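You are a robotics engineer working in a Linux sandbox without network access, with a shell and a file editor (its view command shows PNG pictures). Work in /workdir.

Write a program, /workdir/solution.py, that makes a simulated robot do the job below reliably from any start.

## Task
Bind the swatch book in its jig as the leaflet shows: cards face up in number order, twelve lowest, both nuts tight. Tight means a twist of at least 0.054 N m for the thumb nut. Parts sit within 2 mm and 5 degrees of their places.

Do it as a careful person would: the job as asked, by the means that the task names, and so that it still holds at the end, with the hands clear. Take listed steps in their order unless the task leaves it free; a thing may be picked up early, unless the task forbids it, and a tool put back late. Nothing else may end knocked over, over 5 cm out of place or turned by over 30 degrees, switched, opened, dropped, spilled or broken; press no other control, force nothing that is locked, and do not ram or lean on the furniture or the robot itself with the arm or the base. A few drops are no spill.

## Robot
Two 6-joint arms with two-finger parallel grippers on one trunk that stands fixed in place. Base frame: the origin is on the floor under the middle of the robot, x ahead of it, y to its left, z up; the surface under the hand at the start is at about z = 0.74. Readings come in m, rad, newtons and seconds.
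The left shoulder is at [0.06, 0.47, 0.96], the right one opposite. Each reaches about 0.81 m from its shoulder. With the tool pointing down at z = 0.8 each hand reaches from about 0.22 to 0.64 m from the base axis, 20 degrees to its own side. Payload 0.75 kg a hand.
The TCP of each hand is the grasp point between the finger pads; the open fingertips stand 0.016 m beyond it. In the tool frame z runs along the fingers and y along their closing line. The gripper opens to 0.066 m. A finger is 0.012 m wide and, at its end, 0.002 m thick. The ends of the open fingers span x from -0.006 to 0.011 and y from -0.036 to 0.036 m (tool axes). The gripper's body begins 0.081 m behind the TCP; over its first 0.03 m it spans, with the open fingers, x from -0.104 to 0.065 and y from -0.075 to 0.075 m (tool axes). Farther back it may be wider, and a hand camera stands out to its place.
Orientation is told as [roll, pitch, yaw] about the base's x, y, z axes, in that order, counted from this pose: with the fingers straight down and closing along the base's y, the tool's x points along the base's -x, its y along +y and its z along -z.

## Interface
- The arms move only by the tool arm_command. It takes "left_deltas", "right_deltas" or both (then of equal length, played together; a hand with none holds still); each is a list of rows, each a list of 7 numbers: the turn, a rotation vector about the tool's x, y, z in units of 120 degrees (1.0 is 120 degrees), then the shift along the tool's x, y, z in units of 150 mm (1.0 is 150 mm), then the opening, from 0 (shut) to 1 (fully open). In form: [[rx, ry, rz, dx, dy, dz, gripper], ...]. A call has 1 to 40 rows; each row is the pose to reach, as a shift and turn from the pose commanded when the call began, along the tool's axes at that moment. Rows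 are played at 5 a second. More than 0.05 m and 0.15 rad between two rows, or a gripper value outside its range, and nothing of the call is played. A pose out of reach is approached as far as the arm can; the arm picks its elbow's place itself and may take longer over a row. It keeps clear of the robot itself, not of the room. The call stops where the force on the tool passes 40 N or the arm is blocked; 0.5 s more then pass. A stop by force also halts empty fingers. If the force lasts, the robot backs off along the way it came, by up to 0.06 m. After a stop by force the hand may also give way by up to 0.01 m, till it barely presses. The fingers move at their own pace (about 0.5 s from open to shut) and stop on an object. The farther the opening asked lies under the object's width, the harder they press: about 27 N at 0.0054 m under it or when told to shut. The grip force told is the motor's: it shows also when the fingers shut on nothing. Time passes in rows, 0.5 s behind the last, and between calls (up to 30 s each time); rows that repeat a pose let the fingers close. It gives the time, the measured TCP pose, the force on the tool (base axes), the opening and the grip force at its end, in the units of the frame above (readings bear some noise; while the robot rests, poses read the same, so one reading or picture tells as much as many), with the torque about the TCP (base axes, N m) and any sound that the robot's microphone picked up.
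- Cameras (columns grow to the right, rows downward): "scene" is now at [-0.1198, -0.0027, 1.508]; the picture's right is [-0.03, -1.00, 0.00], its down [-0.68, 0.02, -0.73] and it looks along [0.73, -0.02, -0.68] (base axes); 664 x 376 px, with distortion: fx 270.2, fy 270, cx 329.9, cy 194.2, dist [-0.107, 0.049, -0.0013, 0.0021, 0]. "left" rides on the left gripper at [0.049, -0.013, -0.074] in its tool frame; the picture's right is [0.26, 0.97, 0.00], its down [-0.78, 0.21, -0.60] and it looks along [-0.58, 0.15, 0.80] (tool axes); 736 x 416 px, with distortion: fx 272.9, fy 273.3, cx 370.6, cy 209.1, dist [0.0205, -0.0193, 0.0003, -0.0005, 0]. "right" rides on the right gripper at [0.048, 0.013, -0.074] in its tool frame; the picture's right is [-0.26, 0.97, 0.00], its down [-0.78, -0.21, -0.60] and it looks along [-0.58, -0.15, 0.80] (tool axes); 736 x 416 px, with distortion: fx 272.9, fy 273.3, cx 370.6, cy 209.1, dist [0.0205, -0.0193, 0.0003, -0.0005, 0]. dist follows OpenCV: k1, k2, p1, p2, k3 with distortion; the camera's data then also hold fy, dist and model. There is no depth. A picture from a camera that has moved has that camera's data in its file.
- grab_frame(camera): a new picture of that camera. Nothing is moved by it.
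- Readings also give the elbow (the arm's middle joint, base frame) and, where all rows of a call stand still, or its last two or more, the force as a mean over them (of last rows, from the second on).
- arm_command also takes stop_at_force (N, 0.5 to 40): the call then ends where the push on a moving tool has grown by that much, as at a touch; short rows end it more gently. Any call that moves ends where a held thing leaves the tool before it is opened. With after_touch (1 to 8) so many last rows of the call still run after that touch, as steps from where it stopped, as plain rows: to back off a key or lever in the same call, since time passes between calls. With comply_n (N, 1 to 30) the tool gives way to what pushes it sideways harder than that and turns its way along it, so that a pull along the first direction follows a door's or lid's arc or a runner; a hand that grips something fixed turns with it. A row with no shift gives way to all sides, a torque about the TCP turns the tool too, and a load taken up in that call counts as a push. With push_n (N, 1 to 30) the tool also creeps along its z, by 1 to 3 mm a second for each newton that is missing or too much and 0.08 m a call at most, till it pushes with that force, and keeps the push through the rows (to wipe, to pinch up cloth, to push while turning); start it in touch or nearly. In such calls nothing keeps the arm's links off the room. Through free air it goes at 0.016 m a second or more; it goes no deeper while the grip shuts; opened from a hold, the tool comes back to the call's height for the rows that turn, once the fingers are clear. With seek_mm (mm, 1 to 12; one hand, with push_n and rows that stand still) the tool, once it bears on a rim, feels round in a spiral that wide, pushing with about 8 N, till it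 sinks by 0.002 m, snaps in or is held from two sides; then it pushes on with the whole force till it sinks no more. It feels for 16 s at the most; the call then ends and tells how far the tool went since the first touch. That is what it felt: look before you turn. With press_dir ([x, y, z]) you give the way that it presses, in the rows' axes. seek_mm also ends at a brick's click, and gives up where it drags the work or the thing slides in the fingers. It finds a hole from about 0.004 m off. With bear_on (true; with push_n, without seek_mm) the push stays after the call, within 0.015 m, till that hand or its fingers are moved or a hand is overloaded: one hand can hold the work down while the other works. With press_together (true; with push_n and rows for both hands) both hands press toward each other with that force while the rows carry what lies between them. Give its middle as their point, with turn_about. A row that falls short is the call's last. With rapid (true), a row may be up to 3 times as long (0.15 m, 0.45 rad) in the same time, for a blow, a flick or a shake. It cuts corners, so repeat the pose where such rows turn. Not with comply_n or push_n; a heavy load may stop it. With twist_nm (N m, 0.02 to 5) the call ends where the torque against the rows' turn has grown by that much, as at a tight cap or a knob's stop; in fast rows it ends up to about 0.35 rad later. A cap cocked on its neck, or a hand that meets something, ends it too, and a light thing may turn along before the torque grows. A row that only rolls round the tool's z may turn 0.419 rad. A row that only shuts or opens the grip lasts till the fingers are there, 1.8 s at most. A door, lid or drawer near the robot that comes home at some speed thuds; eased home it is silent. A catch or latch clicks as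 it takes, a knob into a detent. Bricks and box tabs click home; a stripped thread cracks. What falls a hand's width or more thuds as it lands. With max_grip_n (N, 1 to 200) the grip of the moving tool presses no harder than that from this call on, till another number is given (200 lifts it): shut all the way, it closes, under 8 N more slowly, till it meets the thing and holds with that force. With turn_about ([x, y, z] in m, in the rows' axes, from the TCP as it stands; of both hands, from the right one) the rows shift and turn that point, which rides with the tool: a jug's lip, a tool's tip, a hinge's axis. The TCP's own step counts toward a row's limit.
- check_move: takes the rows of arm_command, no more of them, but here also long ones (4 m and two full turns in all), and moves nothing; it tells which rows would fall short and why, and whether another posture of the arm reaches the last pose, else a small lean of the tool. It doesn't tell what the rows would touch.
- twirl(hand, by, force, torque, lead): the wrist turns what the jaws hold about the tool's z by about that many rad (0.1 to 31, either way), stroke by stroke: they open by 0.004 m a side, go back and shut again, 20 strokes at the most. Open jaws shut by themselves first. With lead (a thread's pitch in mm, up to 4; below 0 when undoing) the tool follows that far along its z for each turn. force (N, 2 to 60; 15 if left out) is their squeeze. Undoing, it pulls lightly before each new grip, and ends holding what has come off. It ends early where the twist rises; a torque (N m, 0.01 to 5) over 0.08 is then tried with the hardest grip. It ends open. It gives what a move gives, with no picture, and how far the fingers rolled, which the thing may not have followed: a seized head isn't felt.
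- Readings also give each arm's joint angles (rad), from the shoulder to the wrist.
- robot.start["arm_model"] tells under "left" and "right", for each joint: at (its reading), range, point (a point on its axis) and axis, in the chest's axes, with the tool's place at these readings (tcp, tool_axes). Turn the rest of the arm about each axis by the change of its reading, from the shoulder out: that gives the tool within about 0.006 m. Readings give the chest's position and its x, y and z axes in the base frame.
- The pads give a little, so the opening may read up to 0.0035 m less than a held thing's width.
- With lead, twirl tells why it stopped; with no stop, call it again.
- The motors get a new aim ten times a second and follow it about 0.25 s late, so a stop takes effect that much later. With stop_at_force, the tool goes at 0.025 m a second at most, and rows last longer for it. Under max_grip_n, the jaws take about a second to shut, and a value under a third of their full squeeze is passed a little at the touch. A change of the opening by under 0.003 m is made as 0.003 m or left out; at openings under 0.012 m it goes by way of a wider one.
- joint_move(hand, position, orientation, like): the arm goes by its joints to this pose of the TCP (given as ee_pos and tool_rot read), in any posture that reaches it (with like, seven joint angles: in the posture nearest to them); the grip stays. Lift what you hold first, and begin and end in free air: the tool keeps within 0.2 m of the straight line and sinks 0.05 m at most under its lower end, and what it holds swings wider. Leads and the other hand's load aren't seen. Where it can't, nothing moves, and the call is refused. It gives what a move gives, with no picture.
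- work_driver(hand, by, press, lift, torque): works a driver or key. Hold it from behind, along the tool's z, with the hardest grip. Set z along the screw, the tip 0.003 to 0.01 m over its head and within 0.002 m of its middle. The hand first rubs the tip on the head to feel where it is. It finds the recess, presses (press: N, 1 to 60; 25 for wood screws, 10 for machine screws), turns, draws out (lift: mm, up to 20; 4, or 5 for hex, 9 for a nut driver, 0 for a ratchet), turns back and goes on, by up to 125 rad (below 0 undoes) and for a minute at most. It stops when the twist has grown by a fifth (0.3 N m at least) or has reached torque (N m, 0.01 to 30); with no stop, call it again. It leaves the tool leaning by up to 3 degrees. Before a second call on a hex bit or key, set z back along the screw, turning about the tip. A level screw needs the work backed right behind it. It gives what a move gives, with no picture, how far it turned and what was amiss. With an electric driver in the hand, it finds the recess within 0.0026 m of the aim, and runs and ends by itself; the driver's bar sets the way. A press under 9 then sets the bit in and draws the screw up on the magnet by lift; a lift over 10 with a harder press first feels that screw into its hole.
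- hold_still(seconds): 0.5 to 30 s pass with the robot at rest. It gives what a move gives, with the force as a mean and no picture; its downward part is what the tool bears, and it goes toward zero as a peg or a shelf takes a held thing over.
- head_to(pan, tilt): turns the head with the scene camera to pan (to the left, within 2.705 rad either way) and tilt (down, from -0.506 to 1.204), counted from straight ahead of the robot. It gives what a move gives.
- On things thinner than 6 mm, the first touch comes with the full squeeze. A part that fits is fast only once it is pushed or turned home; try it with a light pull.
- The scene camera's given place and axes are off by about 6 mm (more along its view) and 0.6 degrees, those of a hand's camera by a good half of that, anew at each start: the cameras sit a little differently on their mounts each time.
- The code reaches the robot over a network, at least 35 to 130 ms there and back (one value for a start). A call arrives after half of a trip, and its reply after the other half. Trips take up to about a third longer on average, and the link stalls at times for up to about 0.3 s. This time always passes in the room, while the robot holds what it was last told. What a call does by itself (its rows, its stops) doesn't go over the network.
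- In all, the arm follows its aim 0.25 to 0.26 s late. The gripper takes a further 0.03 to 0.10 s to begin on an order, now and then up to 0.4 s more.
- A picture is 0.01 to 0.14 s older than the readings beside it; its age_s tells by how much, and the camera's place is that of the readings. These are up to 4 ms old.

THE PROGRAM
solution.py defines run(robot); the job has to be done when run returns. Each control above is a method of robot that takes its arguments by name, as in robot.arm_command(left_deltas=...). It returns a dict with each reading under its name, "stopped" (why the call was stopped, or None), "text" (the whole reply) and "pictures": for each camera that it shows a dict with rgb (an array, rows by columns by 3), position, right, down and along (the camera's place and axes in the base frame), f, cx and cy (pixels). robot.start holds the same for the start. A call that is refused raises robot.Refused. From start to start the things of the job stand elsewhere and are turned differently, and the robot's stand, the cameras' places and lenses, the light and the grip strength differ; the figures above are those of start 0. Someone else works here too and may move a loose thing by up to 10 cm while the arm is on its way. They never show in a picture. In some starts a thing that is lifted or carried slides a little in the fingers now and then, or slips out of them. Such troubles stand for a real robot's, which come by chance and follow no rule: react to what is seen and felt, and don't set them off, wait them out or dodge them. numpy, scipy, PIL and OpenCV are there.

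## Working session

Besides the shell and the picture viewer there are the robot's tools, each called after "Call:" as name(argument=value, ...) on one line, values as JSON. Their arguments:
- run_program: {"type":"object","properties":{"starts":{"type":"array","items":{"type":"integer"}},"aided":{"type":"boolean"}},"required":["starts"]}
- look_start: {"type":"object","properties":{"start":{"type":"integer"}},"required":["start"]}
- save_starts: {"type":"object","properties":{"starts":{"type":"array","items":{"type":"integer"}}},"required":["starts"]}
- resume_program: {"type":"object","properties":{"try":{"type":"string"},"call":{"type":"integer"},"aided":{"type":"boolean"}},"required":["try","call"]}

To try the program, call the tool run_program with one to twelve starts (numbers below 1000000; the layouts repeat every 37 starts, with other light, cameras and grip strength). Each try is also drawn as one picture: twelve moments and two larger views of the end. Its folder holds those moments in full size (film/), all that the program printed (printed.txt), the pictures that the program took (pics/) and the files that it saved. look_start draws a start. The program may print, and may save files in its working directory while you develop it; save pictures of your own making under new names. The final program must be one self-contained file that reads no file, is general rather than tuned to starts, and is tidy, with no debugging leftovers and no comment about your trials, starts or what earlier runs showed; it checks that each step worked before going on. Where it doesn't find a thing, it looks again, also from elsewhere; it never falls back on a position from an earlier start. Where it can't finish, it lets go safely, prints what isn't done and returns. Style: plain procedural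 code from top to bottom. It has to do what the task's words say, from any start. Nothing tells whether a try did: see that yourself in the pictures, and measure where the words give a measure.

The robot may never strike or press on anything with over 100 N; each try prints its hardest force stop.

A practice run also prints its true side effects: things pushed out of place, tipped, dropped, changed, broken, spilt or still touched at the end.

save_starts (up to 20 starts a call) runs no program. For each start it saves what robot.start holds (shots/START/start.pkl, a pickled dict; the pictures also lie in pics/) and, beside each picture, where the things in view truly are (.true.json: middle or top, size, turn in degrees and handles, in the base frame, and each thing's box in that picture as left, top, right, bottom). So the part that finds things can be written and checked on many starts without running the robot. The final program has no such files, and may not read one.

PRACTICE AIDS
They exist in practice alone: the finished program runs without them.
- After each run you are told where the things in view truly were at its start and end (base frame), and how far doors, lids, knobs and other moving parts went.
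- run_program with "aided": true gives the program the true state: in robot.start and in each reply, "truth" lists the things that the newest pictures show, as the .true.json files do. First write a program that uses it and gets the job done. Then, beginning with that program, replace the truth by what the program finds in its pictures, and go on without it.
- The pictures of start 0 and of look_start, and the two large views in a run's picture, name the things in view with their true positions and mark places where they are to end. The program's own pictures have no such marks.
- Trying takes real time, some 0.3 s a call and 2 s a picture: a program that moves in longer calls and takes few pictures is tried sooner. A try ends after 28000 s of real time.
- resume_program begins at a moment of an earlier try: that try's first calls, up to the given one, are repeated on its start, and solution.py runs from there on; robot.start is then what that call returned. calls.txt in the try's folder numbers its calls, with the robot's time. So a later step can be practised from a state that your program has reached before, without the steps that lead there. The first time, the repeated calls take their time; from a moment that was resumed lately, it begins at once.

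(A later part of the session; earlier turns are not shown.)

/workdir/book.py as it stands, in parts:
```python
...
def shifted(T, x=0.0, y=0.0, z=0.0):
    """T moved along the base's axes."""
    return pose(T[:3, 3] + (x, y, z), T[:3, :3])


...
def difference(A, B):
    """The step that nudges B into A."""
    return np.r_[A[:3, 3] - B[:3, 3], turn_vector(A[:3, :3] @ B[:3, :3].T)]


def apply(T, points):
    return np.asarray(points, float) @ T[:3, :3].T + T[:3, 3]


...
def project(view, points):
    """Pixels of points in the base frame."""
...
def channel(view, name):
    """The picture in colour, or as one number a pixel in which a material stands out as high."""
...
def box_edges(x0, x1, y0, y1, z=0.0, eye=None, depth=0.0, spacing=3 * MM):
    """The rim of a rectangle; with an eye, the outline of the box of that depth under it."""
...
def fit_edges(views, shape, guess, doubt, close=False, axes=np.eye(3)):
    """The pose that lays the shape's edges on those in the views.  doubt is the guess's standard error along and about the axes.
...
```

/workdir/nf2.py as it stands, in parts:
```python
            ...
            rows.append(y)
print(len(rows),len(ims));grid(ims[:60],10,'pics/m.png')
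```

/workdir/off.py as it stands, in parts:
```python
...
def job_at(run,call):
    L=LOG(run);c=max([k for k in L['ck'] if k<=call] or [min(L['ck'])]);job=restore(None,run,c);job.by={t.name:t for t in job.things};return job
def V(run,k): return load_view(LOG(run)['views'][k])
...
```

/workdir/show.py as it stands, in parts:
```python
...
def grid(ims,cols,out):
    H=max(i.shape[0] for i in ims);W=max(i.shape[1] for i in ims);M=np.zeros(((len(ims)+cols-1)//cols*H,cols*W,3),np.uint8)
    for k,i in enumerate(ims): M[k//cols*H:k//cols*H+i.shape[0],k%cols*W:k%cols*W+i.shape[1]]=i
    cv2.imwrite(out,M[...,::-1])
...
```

```bash
cd /workdir && cat src/c_vision.py src/e_survey.py; grep -n "BOARD\|SURVEY\|DRAG" runs/033_start51/log.txt | cut -c1-200 | head -20
```

```text
# ---------------------------------------------------------------- pictures

CONTRAST = 0.04                                 # a channel's change per pixel that counts as a clear edge

# One finger in the tool frame, y counted from its inner face: three straight edges and the corners of its hull.
FINGER_EDGES = np.array([[[8.9, 3.5, 13.1], [14.3, 14.2, -12.8]], [[0.0, -0.1, 15.4], [6.0, -0.1, 15.4]],
                         [[-17.4, 4.3, -30.0], [-2.9, 0.3, 10.5]]]) * MM
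FINGER_HULLS = [np.array([[8.3, 2.3, 16], [8.3, 0, 16], [-1, 0, 16], [22, 31, -53], [-27, 0, -62], [22, 0, -53]]) * MM,
                np.array([[25, 0, -45], [30, 0, -53], [26, 28, -45], [31, 28, -53], [0, 36, -75], [-27, 0, -62],
                          [5, 0, -80]]) * MM]


def make_view(picture, T):
    rgb = picture["rgb"].astype(np.float32)
    return Record(lens=picture, T=T, rgb=rgb, free=np.ones(rgb.shape[:2], np.uint8), channels={})


def hand_view(arm):
    """A picture from the hand's camera, with the fingers masked out."""
    view = make_view(arm.robot.grab_frame(camera=arm.side)["pictures"][arm.side], arm.T @ arm.mount)
    view.arm, view.q, view.tool, view.opening = arm, arm.q, arm.T, arm.opening
    for hull, side in itertools.product(FINGER_HULLS, (1, -1)):
        mask_out(view, apply(arm.T, (hull + (0, arm.opening / 2, 0)) * (1, side, 1)), 4)
    return view


def project(view, points):
    """Pixels of points in the base frame."""
    p = (points - view.T[:3, 3]) @ view.T[:3, :3]
    x, y = (p[..., k] / np.maximum(p[..., 2], 1e-3) for k in (0, 1))
    lens = view.lens
    k1, k2, p1, p2, k3 = lens["dist"]
    r = np.minimum(x * x + y * y, 3.0)
    radial = 1 + r * (k1 + r * (k2 + r * k3))
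    xc, yc = np.clip(x, -2, 2), np.clip(y, -2, 2)
    u = lens["cx"] + lens["f"] * (x * radial + 2 * p1 * xc * yc + p2 * (r + 2 * xc * xc))
    v = lens["cy"] + lens["fy"] * (y * radial + 2 * p2 * xc * yc + p1 * (r + 2 * yc * yc))
    return np.clip(np.stack([u, v], -1), -2e4, 2e4)


def sample(image, pixels):
    """Values of an image at a two-dimensional array of pixels; zero outside it."""
    if not pixels.size:
        return np.zeros(pixels.shape[:2] + image.shape[2:])
    return cv2.remap(image, pixels.astype(np.float32), None, cv2.INTER_LINEAR)


def mask_out(view, corners, margin):
    """Mark the convex body with these corners as hiding what is behind it."""
    points = np.concatenate([a + np.linspace(0, 1, 8)[:, None] * (b - a) for a, b in itertools.combinations(corners, 2)])
    points = points[(points - view.T[:3, 3]) @ view.T[:3, 2] > 5 * MM]
    if len(points):
        hull = cv2.convexHull(project(view, points).round().astype(np.int32))
        cv2.fillConvexPoly(view.free, hull, 0)
        cv2.polylines(view.free, [hull], True, 0, 2 * margin)


def channel(view, name):
    """The picture in colour, or as one number a pixel in which a material stands out as high."""
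    if name not in view.channels:
        smooth = cv2.GaussianBlur(view.rgb, (0, 0), 0.7) / 255
        r, g, b = cv2.split(smooth)
        view.channels[name] = {"colour": lambda: smooth,
                               "white": lambda: np.minimum(np.minimum(r, g), b),
                               "dark": lambda: 1 - np.maximum(np.maximum(r, g), b),
                               "navy": lambda: 1.5 * (b - r) / (b + r + 0.12),
                               "only navy": lambda: np.clip(channel(view, "navy"), 0.15, 0.45),
                               "red": lambda: 2.5 * (r - g) / (r + g + 0.12),
                               "brass": lambda: (g - b) / (g + b + 0.12)}[name]()
    return view.channels[name]


def unhidden(view, pixels):
    return sample(view.free.astype(np.float32), pixels) > 0.99


def patch(view, name, T, box):
    """A channel's values over a rectangle of a part's face, as far as that is in sight."""
    x, y = np.meshgrid(np.linspace(*box[:2], 24), np.linspace(*box[2:], 12))
    pixels = project(view, apply(T, np.stack([x, y, 0 * x], -1)))
    return sample(channel(view, name), pixels)[unhidden(view, pixels)]


# ---------------------------------------------------------------- finding a shape in a picture

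def find_pattern(view, shape, name, centre, span):
    """Match a shape's pattern in a channel as seen from above, on the level of a centre and within span of it.

    Gives the poses that match, the best first.
    """
    grid, yaws = shape.grid, shape.yaws
    half = int(shape.radius / grid) + 1
    xs, ys = (centre[k] + grid * np.arange(-int(span / grid) - half, int(span / grid) + half + 1) for k in (0, 1))
    pixels = project(view, np.stack(np.broadcast_arrays(xs[:, None], ys[None], centre[2]), -1))
    seen = unhidden(view, pixels).astype(np.float32)
    image = sample(channel(view, name), pixels) * seen
    u, v = np.mgrid[-half:half + 1, -half:half + 1] * grid
    scores = []
    for yaw in yaws:
        value, weight = shape.pattern(u * np.cos(yaw) + v * np.sin(yaw), v * np.cos(yaw) - u * np.sin(yaw))
        n, a, aa, b, bb, ab = (cv2.matchTemplate(i, (weight * k).astype(np.float32), cv2.TM_CCORR) for i, k in (
            (seen, 1), (image, 1), (image * image, 1), (seen, value), (seen, value * value), (image, value)))
        n = np.maximum(n, 1.0)
        spread = (aa - a * a / n + n * CONTRAST ** 2) * (bb - b * b / n + n * 0.003)
        scores.append((ab - a * b / n) / np.sqrt(np.maximum(spread, 1e-9)) * np.minimum(1, n / weight.sum() / 0.5))
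    best, which = np.max(scores, 0), np.argmax(scores, 0)
    size = 2 * (half // 3) + 1
    peaks = np.argwhere((best == cv2.dilate(best, np.ones((size, size)))) & (best > 0.3))
    return [level_pose(xs[i + half], ys[j + half], centre[2], yaws[which[i, j]])
            for i, j in sorted(peaks, key=lambda peak: -best[tuple(peak)])]


def line_edge(a, b, spacing=3 * MM):
    """Points and directions along an edge.  Seen from the camera, the higher values lie to an edge's left."""
    a, b = np.asarray(a, float), np.asarray(b, float)
    count = max(2, int(norm(b - a) / spacing))
    return np.hstack([a + (np.arange(count)[:, None] + 0.5) / count * (b - a), np.tile(unit(b - a), (count, 1))])


def ring_edge(centre, radius, count):
    angle = np.linspace(0, 2 * np.pi, count, endpoint=False)[:, None]
    out = np.hstack([np.cos(angle), np.sin(angle), 0 * angle])
    return np.hstack([centre + radius * out, np.cross(UP, out)])


def cylinder_edges(top, radius, height, eye, count):
    """The outline of an upright cylinder as seen from an eye."""
    ring, down = ring_edge(top, radius, count), UP * height
    near = ((ring[:, :2] - top[:2]) * (eye[:2] - ring[:, :2])).sum(1) > 0
    ring[near, :3] -= down
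    spacing = 2 * np.pi * radius / count * norm(eye - top) / max(norm((eye - top)[:2]), 1 * MM)
    side = radius * unit(np.cross(UP, eye - top))
    if spacing > height / 2:
        return ring
    return np.vstack([ring, line_edge(top - side, top - side - down, spacing),
                      line_edge(top + side - down, top + side, spacing)])


def box_edges(x0, x1, y0, y1, z=0.0, eye=None, depth=0.0, spacing=3 * MM):
    """The rim of a rectangle; with an eye, the outline of the box of that depth under it."""
    corners = np.array([[x1, y0, z], [x1, y1, z], [x0, y1, z], [x0, y0, z]])
    edges = []
    for a, b in zip(corners, np.roll(corners, -1, 0)):
        near = eye is not None and np.cross(b - a, UP) @ (eye - a) > 0
        edges.append(line_edge(a - UP * depth * near, b - UP * depth * near, spacing))
    return np.vstack(edges)


def flipped(edges):
    return edges * (1, 1, 1, -1, -1, -1)


def measure_edges(view, name, edges, T, radius):
    """Look for edges in a channel, within a radius of where pose T has them.

    Gives, for the points in sight, their places in the shape, their pixels as found, their normals and strengths.
    """
    at = project(view, apply(T, edges[:, :3]))
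    along = unit(project(view, apply(T, edges[:, :3] + 0.1 * MM * edges[:, 3:])) - at)
    normal = np.stack([along[:, 1], -along[:, 0]], 1)
    offsets = np.arange(-radius - 1, radius + 1.01, 0.5)
    pixels = at[:, None] + normal[:, None] * offsets[:, None]
    free, profile = unhidden(view, pixels), sample(channel(view, name), pixels)
    slope = profile[:, 2:] - profile[:, :-2]
    slope = (norm(slope, axis=2) if name == "colour" else slope) * (free[:, 2:] & free[:, :-2]) / CONTRAST
    nearness = 1 - 0.6 * (offsets[2:-2] / radius) ** 2
    crest = (slope[:, 1:-1] >= slope[:, :-2]) & (slope[:, 1:-1] >= slope[:, 2:])
    k = (np.tanh(slope[:, 1:-1] / 3) * crest * nearness).argmax(1) + 1
    low, peak, high = (slope[np.arange(len(k)), k + d] for d in (-1, 0, 1))
    offset = offsets[k + 1] + np.clip(0.25 * (low - high) / np.minimum(low - 2 * peak + high, -1e-6), -0.5, 0.5)
    middle = len(offsets) // 2
    seen = free[:, middle - 3:middle + 4].all(1)
    return Record(view=view, points=edges[seen, :3], pixels=(at + normal * offset[:, None])[seen], normals=normal[seen],
                  strength=(peak * crest[np.arange(len(k)), k - 1])[seen], count=len(edges))


def fit_edges(views, shape, guess, doubt, close=False, axes=np.eye(3)):
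    """The pose that lays the shape's edges on those in the views.  doubt is the guess's standard error along and about the axes.

    The result also tells what share of the edges is in sight, what share of those was found, and the fit's information.
    Of three kinds of edges one may be missing.  Close by, edges are sought farther off and any kind may be out of sight.
    """
    T, kinds = guess, len(shape.channels)
    swell = np.zeros(kinds)                     # by how many pixels each channel's high areas spread
    frame = block_diag(axes, axes, np.eye(kinds))
    prior = frame @ np.diag(np.r_[doubt, [0.4] * kinds] ** -2.0) @ frame.T
    for radius in (14, 9, 5, 3, 2, 2) if close else (8, 5, 3, 2, 2):
        found = [measure_edges(view, name, edges, T, radius) for view in views
                 for name, edges in zip(shape.channels, shape.edges(apply(inv(T), view.T[:3, 3])))]
        strength = np.concatenate([f.strength for f in found])
        kind = np.eye(kinds)[np.concatenate([np.full(len(f.points), k % kinds) for k, f in enumerate(found)])]
        if len(strength) < 6:
            return Record(T=guess, seen=0.0, support=0.0, information=prior[:6, :6])

        def misses(T):
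            return kind @ swell + np.concatenate([((project(f.view, apply(T, f.points)) - f.pixels) * f.normals).sum(1)
                                                  for f in found])

        miss = misses(T)
        J = np.column_stack([(misses(nudged(T, step)) - miss) / 1e-5 for step in 1e-5 * np.eye(6)] + [kind])
        for scale in (radius / 2, radius / 3, radius / 4):
            weight = np.clip(strength, 0, 1) ** 2 / (1 + (miss / scale) ** 2) ** 2 / (2 * scale) ** 2
            information = J.T @ (J * weight[:, None])
            step = -np.linalg.solve(information + prior, J.T @ (weight * miss) + prior @ np.r_[difference(T, guess), swell])
            T, swell = nudged(T, step), swell + step[6:]
            miss = misses(T)
    good = (np.abs(miss) < 1.0 + 0.4 * (close or len(views) > 1)) & (strength > 0.5)
    support = np.sort((good @ kind + 1 + 3 * close) / (kind.sum(0) + 2 + 2 * close))[kinds // 3]
    return Record(T=T, seen=len(good) / sum(f.count for f in found), support=(support + good.mean()) / 2 if close else support,
                  information=inv(inv(information + prior)[:6, :6]) - prior[:6, :6])


# ---------------------------------------------------------------- survey: the cards' places and the arms' errors

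# The swatch of cards 1 to 12 as the leaflet shows it, as a share of the card's white.
SWATCH_COLOURS = np.array([[1.0, 1.0, 0.39], [0.92, 0.73, 0.29], [1.0, 0.57, 0.29], [0.97, 0.26, 0.28],
                           [1.0, 0.66, 0.79], [0.62, 0.34, 0.78], [0.22, 0.32, 0.83], [0.31, 0.86, 0.88],
                           [0.37, 0.67, 0.29], [0.63, 0.35, 0.25], [0.76, 0.78, 0.83], [0.3, 0.29, 0.31]])
ERROR_SIZES = np.r_[[6 * MM] * 3, [0.6 * DEG] * 3, [1.5 * DEG] * 6, [4 * MM] * 3, [0.25 * DEG] * 3]


def view_pose(arm, point, yaw, distance, lean=(0, 0, 0)):
    """A pose from which the hand's camera sees a point clear of the fingers."""
    R = turn(lean) @ turn(UP * yaw) @ FINGERS_DOWN
    return leant_into_reach(arm, pose(point - R @ (0.049 - 0.36 * distance, 0, distance - 0.074), R), np.asarray(point))


def swatch_colour(view, T):
    """A card's swatch as a share of its white; None if too little of it is in sight."""
    swatch, face = patch(view, "colour", T, np.array([-12, 36, -20, 10]) * MM), patch(view, "colour", T, rectangle(15, 0, 70, 53))
    return np.median(swatch, 0) / np.percentile(face, 85, axis=0) if len(swatch) > 100 else None


def colour_miss(colour, swatch):
    """How far a colour is from a swatch, whatever the exposure has done to its depth."""
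    return norm(colour - swatch ** np.linspace(0.9, 2.6, 18)[:, None], axis=1).min()


def sighting(view, fit, floor, **more):
    """A fitted pose in the camera's frame, with the matrix that turns a miss in its own axes into standard errors."""
    axes = np.kron(np.eye(2), fit.T[:3, :3])
    spread = axes.T @ inv(fit.information + np.eye(6)) @ axes + np.diag(np.repeat(floor, 3) ** 2)
    return Record(T=inv(view.T) @ fit.T, scale=np.linalg.cholesky(inv(spread)).T, **more)


def sight_fingers(arm):
    view = make_view(hand_view(arm).lens, arm.nominal_mount)
    fits = [fit_edges([view], finger_shape(arm.opening), pose(np.array(shift) * MM), [4 * MM] * 3 + [0.25 * DEG] * 3, True)
            for shift in ((0, 0, 0), (4, 0, 2), (-4, 0, -2), (0, 4, 0), (0, -4, 0))]
    fit = max(fits, key=lambda fit: fit.support)
    if fit.support < 0.6:
        raise Trouble(f"the {arm.side} camera does not show its fingers")
    arm.fingers, arm.sightings = sighting(view, fit, (0.05 * MM, 0.1 * DEG)), []
    set_errors(arm, np.r_[np.zeros(12), difference(inv(arm.fingers.T), arm.nominal_mount)])


def sight_cards(view, cards):
    """Add the cards in a view to the arm's sightings, and those not seen before to the list of cards."""
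    for guess in find_pattern(view, CARD, "white", (*view.T[:2, 3], ON_RAILS), 0.4)[:18]:
        fit = fit_edges([view], CARD, guess, [10 * MM] * 3 + [5 * DEG] * 3)
        colour, ray = swatch_colour(view, fit.T), view.T[:3, 3] - fit.T[:3, 3]
        if fit.support < 0.8 or fit.seen < 0.6 or colour is None or norm(ray) > 0.5 or unit(ray)[2] < 0.5:
            continue
        costs = [norm(card.T[:2, 3] - fit.T[:2, 3]) / 0.1 + norm(card.colours[0] - colour) / 0.5 for card in cards]
        if min(costs, default=1) >= 1:
            cards.append(Record(T=level_pose(*fit.T[:2, 3], ON_RAILS, yaw_of(fit.T)), colours=[]))
            costs.append(0)
        cards[np.argmin(costs)].colours.append(colour)
        view.arm.sightings.append(sighting(view, fit, (0.2 * MM, 0.1 * DEG), q=tuple(view.q), card=np.argmin(costs)))


def calibrate(arms, cards):
    """Find the arms' errors and the cards' places that explain all sightings.  Gives the typical misfit."""
    def miss(seen, T):
        D = inv(seen.T) @ T
        error = seen.scale @ np.r_[D[:3, 3], cv2.Rodrigues(D[:3, :3])[0][:, 0]]
        return error / (1 + error @ error / 30) ** 0.25

    def misses(unknowns):
        result = []
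        for card, (x, y, yaw) in zip(cards, unknowns[18 * len(arms):].reshape(-1, 3)):
            card.T = level_pose(x, y, ON_RAILS, yaw)
        for arm, errors in zip(arms, unknowns[:18 * len(arms)].reshape(-1, 18)):
            set_errors(arm, errors)
            cameras = {q: inv(true_pose(arm, q) @ arm.mount) for q in {seen.q for seen in arm.sightings}}
            result += [errors / ERROR_SIZES, miss(arm.fingers, inv(arm.mount))]
            result += [miss(seen, cameras[seen.q] @ cards[seen.card].T) for seen in arm.sightings]
        return np.concatenate(result)

    first = np.concatenate([arm.errors for arm in arms] + [(*card.T[:2, 3], yaw_of(card.T)) for card in cards])
    misfit = misses(least_squares(misses, first, x_scale=0.01, ftol=1e-3, max_nfev=12).x)
    for arm in arms:
        take_reading(arm, arm.reply)
    return np.sqrt(np.mean(misfit ** 2))


def survey(arms):
    """Look at the cards from many postures.  Gives their poses by number and leaves the arms calibrated."""
    cards = []
    for arm in arms:
        park(arm)
        sight_fingers(arm)
    for arm in arms:
        side = np.sign(arm.shoulder[1])
        for x, y in ((0.38, 0.3), (0.28, 0.2), (0.46, 0.15)):
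            move(arm, view_pose(arm, (x, side * y, ON_RAILS), np.pi, 0.32))
            sight_cards(hand_view(arm), cards)
            calibrate(arms, cards)
        if not cards:
            raise Trouble("no cards are in sight")
        places = np.array([card.T[:3, 3] for card in cards])
        middle = places[np.argsort(-side * places[:, 1])[:4]].mean(0)
        for x, y, yaw, distance, lean in ((-.04, -.12, 90, .22, (0, 0)), (.02, -.06, 90, .17, (20, 0)),
                                          (-.06, .0, 90, .16, (-20, 10)), (.0, .0, 135, .25, (0, -25)),
                                          (-.06, .0, 180, .15, (0, 15)), (.0, -.04, 235, .2, (15, -10)),
                                          (-.04, -.08, 270, .17, (-15, 0))):
            move(arm, view_pose(arm, middle + (x, side * y, 0), yaw * DEG, distance, np.r_[lean, 0] * DEG))
            sight_cards(hand_view(arm), cards)
        for beyond, yaw in ((0.36, 180), (0.42, 180 - side * 45)):      # cards that the other arm sees too
            move(arm, view_pose(arm, (middle[0] - 0.05, middle[1] - side * beyond, ON_RAILS), yaw * DEG, 0.25))
            sight_cards(hand_view(arm), cards)
        if calibrate(arms, cards) > 2.0:
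            raise Trouble(f"the {arm.side} arm's pictures do not agree with its readings")
        park(arm)
    colours = np.array([np.median(card.colours, 0) for card in cards])
    found, numbers = linear_sum_assignment(norm(colours[:, None] - SWATCH_COLOURS, axis=2))
    return {number + 1: cards[k].T for k, number in zip(found, numbers)}


1:[54 96s r75 v25] SURVEY 12 common 7
165:[442 705s r728 v115] BOARD left board [-1.46 -1.34] 0.0
169:[454 724s r743 v116] BOARD left board [ 1.06 -3.17] 0.1
250:[636 988s r1229 v151] BOARD right board [0. 0.] 0.0
258:[656 1029s r1259 v157] BOARD right board [0. 0.] 0.0
266:[679 1067s r1286 v163] BOARD right board [0. 0.] 0.0
274:[699 1108s r1316 v169] BOARD right board [0. 0.] 0.0
282:[721 1145s r1347 v175] BOARD right board [0. 0.] 0.0
290:[741 1181s r1374 v181] BOARD right board [0. 0.] 0.0
298:[761 1216s r1401 v187] BOARD right board [0. 0.] 0.0
306:[781 1252s r1429 v193] BOARD right board [0. 0.] 0.0
314:[801 1287s r1459 v199] BOARD right board [0. 0.] 0.0
```

```bash
cd /workdir && cat > t16.py <<'E'
from off import *
run=sys.argv[1];job=job_at(run,int(sys.argv[2]));v=V(run,int(sys.argv[3]));board=job.boards[1]
doubt=np.r_[[15 * MM] * 2, 0.5 * MM, [0.2 * DEG] * 2, 4 * DEG]
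for x,y in itertools.product((0,.02,-.02),repeat=2):
    f=fit_edges([v],board.shape,shifted(board.T,x,y),doubt,True);print(round(f.support,2),round(f.seen,2),(difference(f.T,board.T)*[1e3,1e3,1e3,57,57,57]).round(1))
im=np.hstack([v.rgb.astype(np.uint8),np.repeat((np.clip(channel(v,'red')+.4,0,1)*255).astype(np.uint8)[...,None],3,2)]).copy()
for z,box in board.shape.tops:
    for u in project(v,apply(board.T,box_edges(*box,z=z)[:,:3])): cv2.circle(im,tuple(u.round().astype(int)),0,(255,0,255),-1)
grid([im],1,'pics/m.png')
E
python t16.py 033_start51 628 150; cat off.py; grep -n "" runs/033_start51/log.txt | sed -n '2,10p' | cut -c1-200
```

```text
1.0 0.16 [-3.4  0.2 -0.  -0.   0.  -0.4]
0.28 0.22 [-2.9 20.5 -0.   0.   0.  -0.1]
0.36 0.11 [ -3.2 -19.9  -0.    0.    0.   -0.3]
0.72 0.17 [19.8  0.2 -0.  -0.  -0.  -0.4]
0.04 0.22 [19.8 20.3 -0.  -0.   0.   0. ]
0.07 0.12 [ 20.1 -19.9   0.    0.   -0.   -0. ]
0.68 0.16 [-18.6   0.2   0.    0.   -0.   -0.4]
0.04 0.21 [-19.9  20.4   0.    0.   -0.   -0. ]
0.08 0.11 [-19.2 -20.    0.    0.   -0.   -0.1]
# offline replay helpers
from show import *
import dev
dev.log=lambda *a:None
_L={}
def LOG(run):
    if run not in _L: _L.clear();_L[run]=pickle.load(open(f'/workdir/runs/{run}/log.pkl','rb'))
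    return _L[run]
def job_at(run,call):
    L=LOG(run);c=max([k for k in L['ck'] if k<=call] or [min(L['ck'])]);job=restore(None,run,c);job.by={t.name:t for t in job.things};return job
def V(run,k): return load_view(LOG(run)['views'][k])
def replay(job,run,ks,f,*a):
    vs=[V(run,k) for k in ks];it=iter(vs);VIEWS.append(dict(marks=[]))
    book.travel=lambda *a:None;book.hand_view=lambda arm:next(it)
    return f(job,*a),vs
2:[69 121s r94 v32] close jig 0.86 s0.90/0.90/0.92 [530.63 -85.69  17.41] y90.4 t0.3  true [535. -90.  17.] y90.0 t0
3:[76 136s r104 v35] close front cover 0.99 s0.99/0.99/0.97 [ 639.45 -283.36   15.65] y90.4 t1.4  true [ 643. -290.   15.] y90.0 t0
4:[80 146s r112 v37] close first nut 0.97 s0.97/0.97/1.00 [ 609.83 -533.82   10.18] y-0.0 t0.1 
5:[86 159s r122 v40] close spine bar 0.98 s0.98/0.98/1.00 [ 437.12 -468.56   10.82] y-3.4 t2.2  true [ 440. -474.    8.] y-3.0 t0
6:[90 168s r128 v42] close second nut 0.97 s0.97/0.97/1.00 [ 369.09 -157.14   10.33] y-0.0 t0.1 
7:[96 180s r137 v45] close back cover 0.90 s0.90/0.96/0.88 [ 702.31 -473.89   11.61] y41.5 t7.8  true [ 708. -481.   35.] y41.0 t7
8:[96 180s r137 v45] CHECKPOINT found real 137s
9:[96 180s r138 v45] TAKE second nut right cost0.1 lean0 at [-0.94 -0.34 -7.5 ] w14 o28
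10:[98 186s r141 v46] sight second nut True s0.99/0.99/1.00 [ 369.32 -156.71   10.15] y0.0 t0.1 d [ 0.23  0.44 -0.18]  
```

View /workdir/pics/m.png

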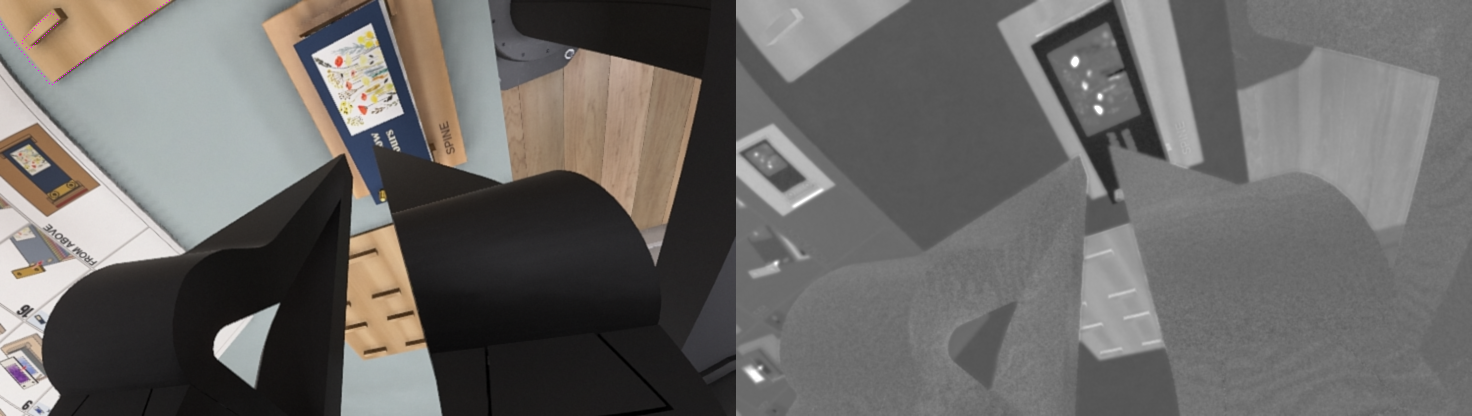

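```bash
cd /workdir && python t16.py 033_start51 628 151
```

```text
1.0 0.33 [ 0.   1.2  0.   0.   0.  -0.4]
0.04 0.31 [-0.  21.1 -0.   0.   0.  -0. ]
0.29 0.33 [ -0.  -30.9   0.   -0.   -0.   -0.5]
1.0 0.32 [20.   1.1  0.   0.   0.  -0.4]
0.04 0.32 [20.  20.7 -0.   0.   0.   0. ]
0.27 0.33 [ 20.  -30.8   0.   -0.   -0.   -0.4]
1.0 0.32 [-20.    1.2   0.    0.    0.   -0.4]
0.03 0.31 [-20.   22.   -0.    0.    0.    0.1]
0.26 0.32 [-20.  -30.8   0.   -0.   -0.   -0.3]
```

View /workdir/pics/m.png

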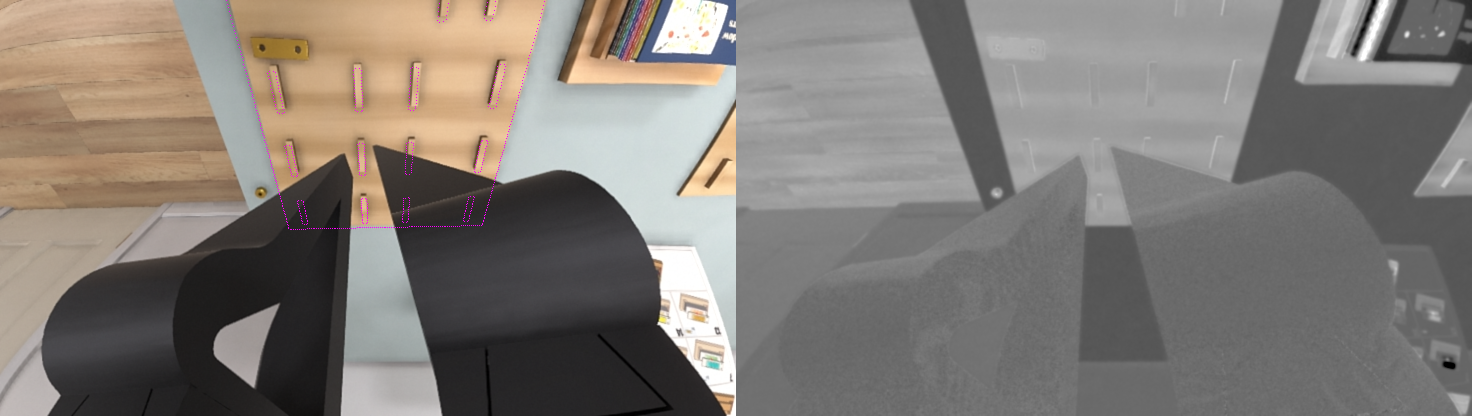

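```bash
cd /workdir && cat src/i_book.py
```

```text
# ---------------------------------------------------------------- stacking the book

def stack_height(job):
    return sum(thing.shape.thick for thing in job.things if thing.placed and thing.shape in (CARD, FRONT, BAR))


def free_posts(job):
    return HOLES[sum(nut.placed for nut in job.nuts):]


def seats(job, part):
    """The poses in which a part has its place in the book; for a nut, on the tip of a free post."""
    if part is job.back:
        return [job.jig.T @ pose(UP * (JIG_BED + THICK))]
    if part in job.nuts:
        place = free_posts(job)[0] + UP * (POST_HEIGHT + NUT_HEIGHT)
    else:
        place = HOLES.mean(0) - part.shape.marks.mean(0) + UP * (stack_height(job) + part.shape.thick)
    return [job.back.T @ pose(place) @ turned for turned in part.shape.turns]


def is_seated(job, part, tolerance=2 * MM):
    corners = corners_of(part.shape)
    misses = [apply(part.T, corners) - apply(seat, corners) for seat in seats(job, part)]
    return any(np.abs(miss[:, 2]).max() < tolerance and np.abs(miss).max() < 9 * MM for miss in misses)


def is_entered(job, part):
    """Has the part gone into the jig's pocket, or onto the posts?"""
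    if part is job.back:
        return is_seated(job, part, 2.5 * MM) and tilt_of(part.T) < 1.2 * DEG
    if part.shape is LYING_NUT:
        return False
    holes = apply(inv(job.back.T) @ part.T, part.shape.marks - UP * part.shape.thick)
    return norm(holes[:, None, :2] - free_posts(job)[:, :2], axis=2).min(1).max() < 3.5 * MM \
        and holes[:, 2].max() < POST_HEIGHT + (3 if part.shape is NUT else -1.2) * MM


def play_in_hole(view, hole):
    """How far a post stands from the middle of its hole in the bar, going by the dark gap at its foot."""
    out = ring_edge(np.zeros(3), 1.0, 32)[:, :3]
    out = out[out @ unit((view.T[:3, 3] - hole) * (1, 1, 0)) > -0.2]
    offsets = footprint(Record(box=rectangle(0, 0, 1.6, 1.6)), 0.2 * MM)
    offsets = offsets[norm(offsets, axis=1) < 0.85 * MM]
    post, gap = (sample(channel(view, "dark"), project(view, hole + offsets[:, None] + out * (POST_RADIUS + step)))
                 for step in (-0.3 * MM, 0.3 * MM))
    return offsets[(gap - post).mean(1).argmax()]


def sight_posts(job, view):
    """Measure where the free posts stand, and tell if they are there."""
    for nut in job.nuts:
        if nut.placed:
            mask_out(view, apply(nut.T, corners_of(NUT)), 3)
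    posts, before = free_posts(job), job.back.T
    shape = (barred_posts_shape if job.bar.placed else posts_shape)(posts, stack_height(job))
    doubt = np.r_[[4 * MM] * 2, 1 * MM, [0.2 * DEG] * 2, 1.5 * DEG]
    fits = [fit_edges([view], shape, shifted(before, x * MM, y * MM), doubt, True)
            for x, y in ((0, 0), (4, 0), (-4, 0), (0, 4), (0, -4))]
    fit = max(fits, key=lambda fit: fit.support * min(1.0, fit.seen / 0.6) - off_by(fit.T, before, posts) / 0.1)
    if fit.support < 0.65 or fit.seen < 0.55:
        return False
    move_along(book_of(job), before, fit.T)
    job.back.T = level_pose(*fit.T[:3, 3], yaw_of(fit.T))
    if job.bar.placed:
        job.back.T[:3, 3] += play_in_hole(view, apply(fit.T, posts[0] + UP * stack_height(job)))
    return True


def take_aim(job, arm, hand):
    """Look at the held part and at what it goes into, from beside and above the hand's pose at the entry."""
    part, hand = arm.held, shifted(hand, z=22 * MM)
    target = apply(job.jig.T, (JIG_STRIPE[0], 0, 0)) if part is job.back else \
        apply(job.back.T, free_posts(job).mean(0) + UP * POST_HEIGHT)
    local = apply(inv(hand), target)
    aside = np.sign((arm.shoulder - target) @ hand[:3, 1]) * (arm.grasp.width / 2 + 30 * MM + 8 * MM * (part is job.back))
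    for side in (1, 1.3, -1):
        step = hand[:3, :2] @ (local[0] - 30 * MM, local[1] + side * aside)
        travel(job, arm, shifted(hand, *step - hand[:3, 2] * step[2] / hand[2, 2]))
        view = fit_in_hand(job, arm)
        if sight(job, view, job.jig) if part is job.back else sight_posts(job, view):
            return
    raise Trouble("the jig is not where it was")


def line_up(arm, hand, points, tolerance):
    """Come down to just over a pose, with some points of the held part exactly over their places."""
    move(arm, shifted(hand, z=22 * MM), step=0.015)
    creep(arm, shifted(hand, z=13 * MM))
    creep(arm, shifted(hand, z=7 * MM))
    settle(arm, shifted(hand, z=3 * MM), tolerance, points, 10)


def insert(job, arm, which):
    """Lower the held part into the jig's pocket or onto the posts."""
    part = arm.held
    marks, entry = part.shape.marks, JIG_WALLS - JIG_BED if part is job.back else POST_HEIGHT - stack_height(job)
    for _ in range(4):
        take_aim(job, arm, shifted(seats(job, part)[which], z=entry) @ inv(arm.in_hand))
        seat = seats(job, part)[which]
        mouth = shifted(seat, z=entry)
        hand = within_reach(arm, mouth @ inv(arm.in_hand), apply(mouth, marks.mean(0) - UP * part.shape.thick))
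        line_up(arm, hand, apply(arm.in_hand, marks), 1.2 * MM if part is job.back else 0.7 * MM)
        lower(arm, shifted(hand, z=-4.5 * MM), 1.2 * MM)
        fit_in_hand(job, arm)
        if apply(arm.T @ arm.in_hand, marks)[:, 2].max() < mouth[2, 3] - 2 * MM:
            break
        creep(arm, shifted(hand, z=15 * MM), 5 * MM, free=False)
    else:
        raise Trouble(f"the {part.name} does not go into its place")
    room = apply(hand, finger_points(arm.opening))[:, 2].min() - (seat[2, 3] - part.shape.thick + 1 * MM)
    lower(arm, shifted(hand, z=-min(entry, room)), 4 * MM)
    let_go(arm, max(35 * MM, 10 * MM - arm.grasp.depth))
    part.T = seat
    if not sight(job, view_of(job, arm, part), part) or not is_entered(job, part):
        raise Trouble(f"the {part.name} does not lie in its place")


def press_home(job, part):
    """Press a part down with the shut fingers if it has stuck on the posts."""
    touches = [grip(0 if part is job.bar else 30, 0, yaw, 0, (-1,), room=0) for yaw in (0, 180, 90, 270)]
    for _ in range(2):
        touch = None if is_seated(job, part) else plan_grasp(job, part, grasps(job, part, grips=touches), [part.T])
        if touch:
            reach_for(job, part, touch)
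            arm, seat = touch.arm, min(seats(job, part), key=lambda seat: off_by(seat, part.T, HOLES))
            lower(arm, shifted(arm.T, z=(seat @ touch.hand)[2, 3] - 2.5 * MM - arm.T[2, 3]))
            let_go(arm)
            part.T = seat
            if not sight(job, view_of(job, arm, part), part):
                raise Trouble(f"the {part.name} does not lie in its place")
    if not is_seated(job, part, 4 * MM):
        raise Trouble(f"the {part.name} does not go down the posts")


# ---------------------------------------------------------------- the nuts

PITCH = 0.8 * MM
THREAD_RUN = 5 * MM                             # from where a nut takes on its post down to the bar
STROKE = 160 * DEG                              # of the wrist, to either side
NUT_OPENING = 2 * NUT_RADIUS + 12 * MM
TIGHT = 0.065                                   # N m beyond the wrist's own friction


def seated_height(job):
    return job.back.T[2, 3] + stack_height(job) + NUT_HEIGHT


def upright_hand(arm, point, rolled):
    """The hand pointing straight down and rolled so far, with its fingertips about a point of a nut's axis."""
    return hand_pose(point, facing_yaw(arm, point) - rolled) @ pose(TIP - NUT_AXIS)


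def comes_along(job, arm):
    """Pull lightly on the held nut, and tell by two pictures if the book follows it."""
    before, start, in_hand = fit_in_hand(job, arm), arm.T, arm.in_hand
    for _ in range(3):
        if arm.T[2, 3] < start[2, 3] + 2.5 * MM:
            creep(arm, shifted(start, z=3.5 * MM), 1.2 * MM, free=False)
    after = fit_in_hand(job, arm)
    face = footprint(Record(box=rectangle(40, 0, 56, 60)), 1 * MM) + UP * (stack_height(job) - BAR_THICK / 2)
    was, now = (project(view, apply(job.back.T, face[None])) for view in (before, after))
    seen = unhidden(before, was) & unhidden(after, was) & unhidden(after, now)
    followed, stayed = (norm(sample(channel(after, "colour"), pixels) - sample(channel(before, "colour"), was), axis=2)[seen].sum()
                        for pixels in (was, now))
    return followed < stayed or arm.in_hand[2, 3] > in_hand[2, 3] + 2 * MM


def start_nut(job, arm):
    """Press the held nut onto its post with a short turn.  Until it holds there, try again a little to the sides."""
    nut = arm.held

    def on_tip(offset):
        middle = apply(seats(job, nut)[0], offset - UP * NUT_HEIGHT / 2)
        over_book = wrap(facing_yaw(arm, middle) - yaw_of(job.back.T) - np.pi)
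        hand = upright_hand(arm, middle, np.clip(over_book - 0.4, -STROKE, STROKE - 0.8))
        held = apply(arm.in_hand, -UP * NUT_HEIGHT / 2)
        return shifted(hand, *middle - apply(hand, held)), held

    for offset in [np.zeros(3), *ring_edge(np.zeros(3), 1.2 * MM, 5)[::-1, :3], *ring_edge(np.zeros(3), 2.2 * MM, 6)[:, :3]]:
        take_aim(job, arm, on_tip(offset)[0])
        hand, held = on_tip(offset)
        if norm((held - NUT_AXIS)[:2]) > 4 * MM or tilt_of(arm.in_hand) > 6 * DEG:
            raise Trouble(f"the {nut.name} sits askew in the fingers")
        line_up(arm, hand, held, 0.5 * MM)
        creep(arm, shifted(hand, z=-4 * MM), 1.2 * MM, free=False)
        move(arm, shifted(arm.T, z=-1.5 * MM))
        roll(arm, 0.8, held)
        pressed = arm.T
        if comes_along(job, arm):
            creep(arm, shifted(pressed, z=-1 * MM), 1.2 * MM, free=False)
            let_go(arm, 22 * MM)
            nut.T[2, 3] = seated_height(job) + THREAD_RUN
            return
        creep(arm, shifted(arm.T, z=10 * MM), 5 * MM, free=False)
    raise Trouble(f"the {nut.name} does not take on its post")


def sight_nut(job, arm, nut):
    """Measure a nut on its post from close above, starting from several guesses, as it hardly shows against the bar."""
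    view, guesses = hand_view(arm), ring_edge(np.zeros(3), 4 * MM, 6)[:, :3]
    fits = [fit_thing(job, [view], nut, nut.T, LEVEL, True)]
    if fits[0].score < FOUND:
        fits = ranked(fits + [fit_thing(job, [view], nut, shifted(nut.T, *guess), LEVEL, True) for guess in guesses])
    if fits[0].score < 0.6 or norm(fits[0].T[:2, 3] - nut.T[:2, 3]) > 8 * MM:
        nut.placed = False
        raise Trouble(f"the {nut.name} is not on its post")
    accept(nut, fits[0])


def grip_nut(job, arm, nut, level):
    """Roll the open hand back about a nut on its post, and grip that with the fingertips at a level."""
    roll_back(arm, -STROKE)
    sight_nut(job, arm, nut)
    hand = upright_hand(arm, np.r_[nut.T[:2, 3], level], -STROKE)
    if off_by(hand, arm.T, NUT_AXIS, (1, 1, 0.5)) > 0.8 * MM:
        settle(arm, hand, 0.7 * MM, NUT_AXIS, 8)
        move(arm, arm.T)
    set_grip(arm, 0)
    if not is_gripping(arm, 2 * NUT_RADIUS):
        raise Trouble(f"the fingers have missed the {nut.name}")


def turn_nut(arm, nut, seated, twists):
    """Turn a gripped nut by one stroke, in shorter steps as it nears its seat, and add the twists felt to the list.

    Tells if it has become tight.
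    """
    first, to_go = len(twists), (nut.T[2, 3] - seated) / PITCH * 2 * np.pi
    angle = np.clip(to_go + 6, 2.5, 2 * STROKE)
    while angle > 0.05:
        idle = np.median(twists[:max(first, len(twists) - 4)])
        step = min(angle, 0.2 if max(twists[-2:]) > idle + 0.05 and to_go < 15 else max(0.8, to_go - 12))
        twists.append(roll(arm, step))
        angle, to_go, nut.T = angle - step, to_go - step, shifted(nut.T, z=-PITCH * step / (2 * np.pi))
        if len(twists) >= first + 4 and np.mean(twists[-4:]) > idle + TIGHT:
            return True
    return False


def tighten(job, nut):
    """Run a nut down its post, stroke by stroke, until two grips in a row have felt it tight."""
    place, seated = nut.T[:3, 3].copy(), seated_height(job)
    arm = min(job.arms, key=lambda arm: stretch(arm, upright_hand(arm, place, 0)))
    nut.T, nut.placed = level_pose(*place, 0), True
    if norm(apply(arm.T, NUT_AXIS) - place) > 0.03:
        choose_opening(arm, NUT_OPENING)
    arm.grip = NUT_OPENING
    travel(job, arm, upright_hand(arm, place + UP * 15 * MM, -STROKE))
    twists, tight = [roll(arm, 0.4) for _ in range(6)], 0
    for _ in range(20):
        grip_nut(job, arm, nut, max(nut.T[2, 3] - 7.5 * MM, seated - 6 * MM))
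        tight = (tight + 1) * turn_nut(arm, nut, seated, twists)
        nut.T[:2, 3] = apply(arm.T, NUT_AXIS)[:2]
        set_grip(arm, NUT_OPENING)
        if tight == 2:
            break
    else:
        raise Trouble(f"the {nut.name} does not become tight")
    move_along([thing for thing in book_of(job) if thing is not nut], pose(place), pose(nut.T[:3, 3]))
    nut.T[2, 3] = seated
    let_go(arm)


# ---------------------------------------------------------------- squaring the book

def pocket_offset(job):
    """The step from the front cover to the middle of the jig's pocket, in its own frame, as seen from two sides."""
    point, steps = job.front.T[:3, 3], []
    arm = nearer_arm(job, point)
    for swing in (-80 * DEG, 80 * DEG):
        travel(job, arm, view_pose(arm, point - UP * 0.03, facing_yaw(arm, point) + swing, 0.22))
        view = view_of(job, arm, job.front)
        if sight(job, view, job.front) and sight(job, view, job.jig):
            step = inv(job.front.T) @ job.jig.T
            steps.append((*(job.jig.T - job.front.T)[:2, 3] @ job.front.T[:2, :2], 0, yaw_of(step)))
    if not steps:
        raise Trouble("the book is not where it was")
    return level_pose(*np.mean(steps, 0))


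def square_book(job, squeezes):
    """Squeeze the sheets flush at least so many times, and slide the book to the middle of the jig's pocket."""
    for count in range(3):
        offset = pocket_offset(job)
        if count >= squeezes and off_by(offset, np.eye(4), HOLES * (1, 0, 0) * [[1], [0]]) < 0.9 * MM:
            return
        grasp = plan_grasp(job, job.front, grasps(job, job.front, grips=BOOK_GRIPS), [job.front.T])
        if not grasp:
            raise Trouble("there is no way to take the book")
        take_hold(job, job.front, grasp)
        settle(grasp.arm, job.front.T @ offset @ grasp.hand, 0.5 * MM, tries=5)
        move_along(book_of(job)[1:], job.front.T, job.front.T @ offset)
        let_go(grasp.arm, grasp.rise + 10 * MM)
```

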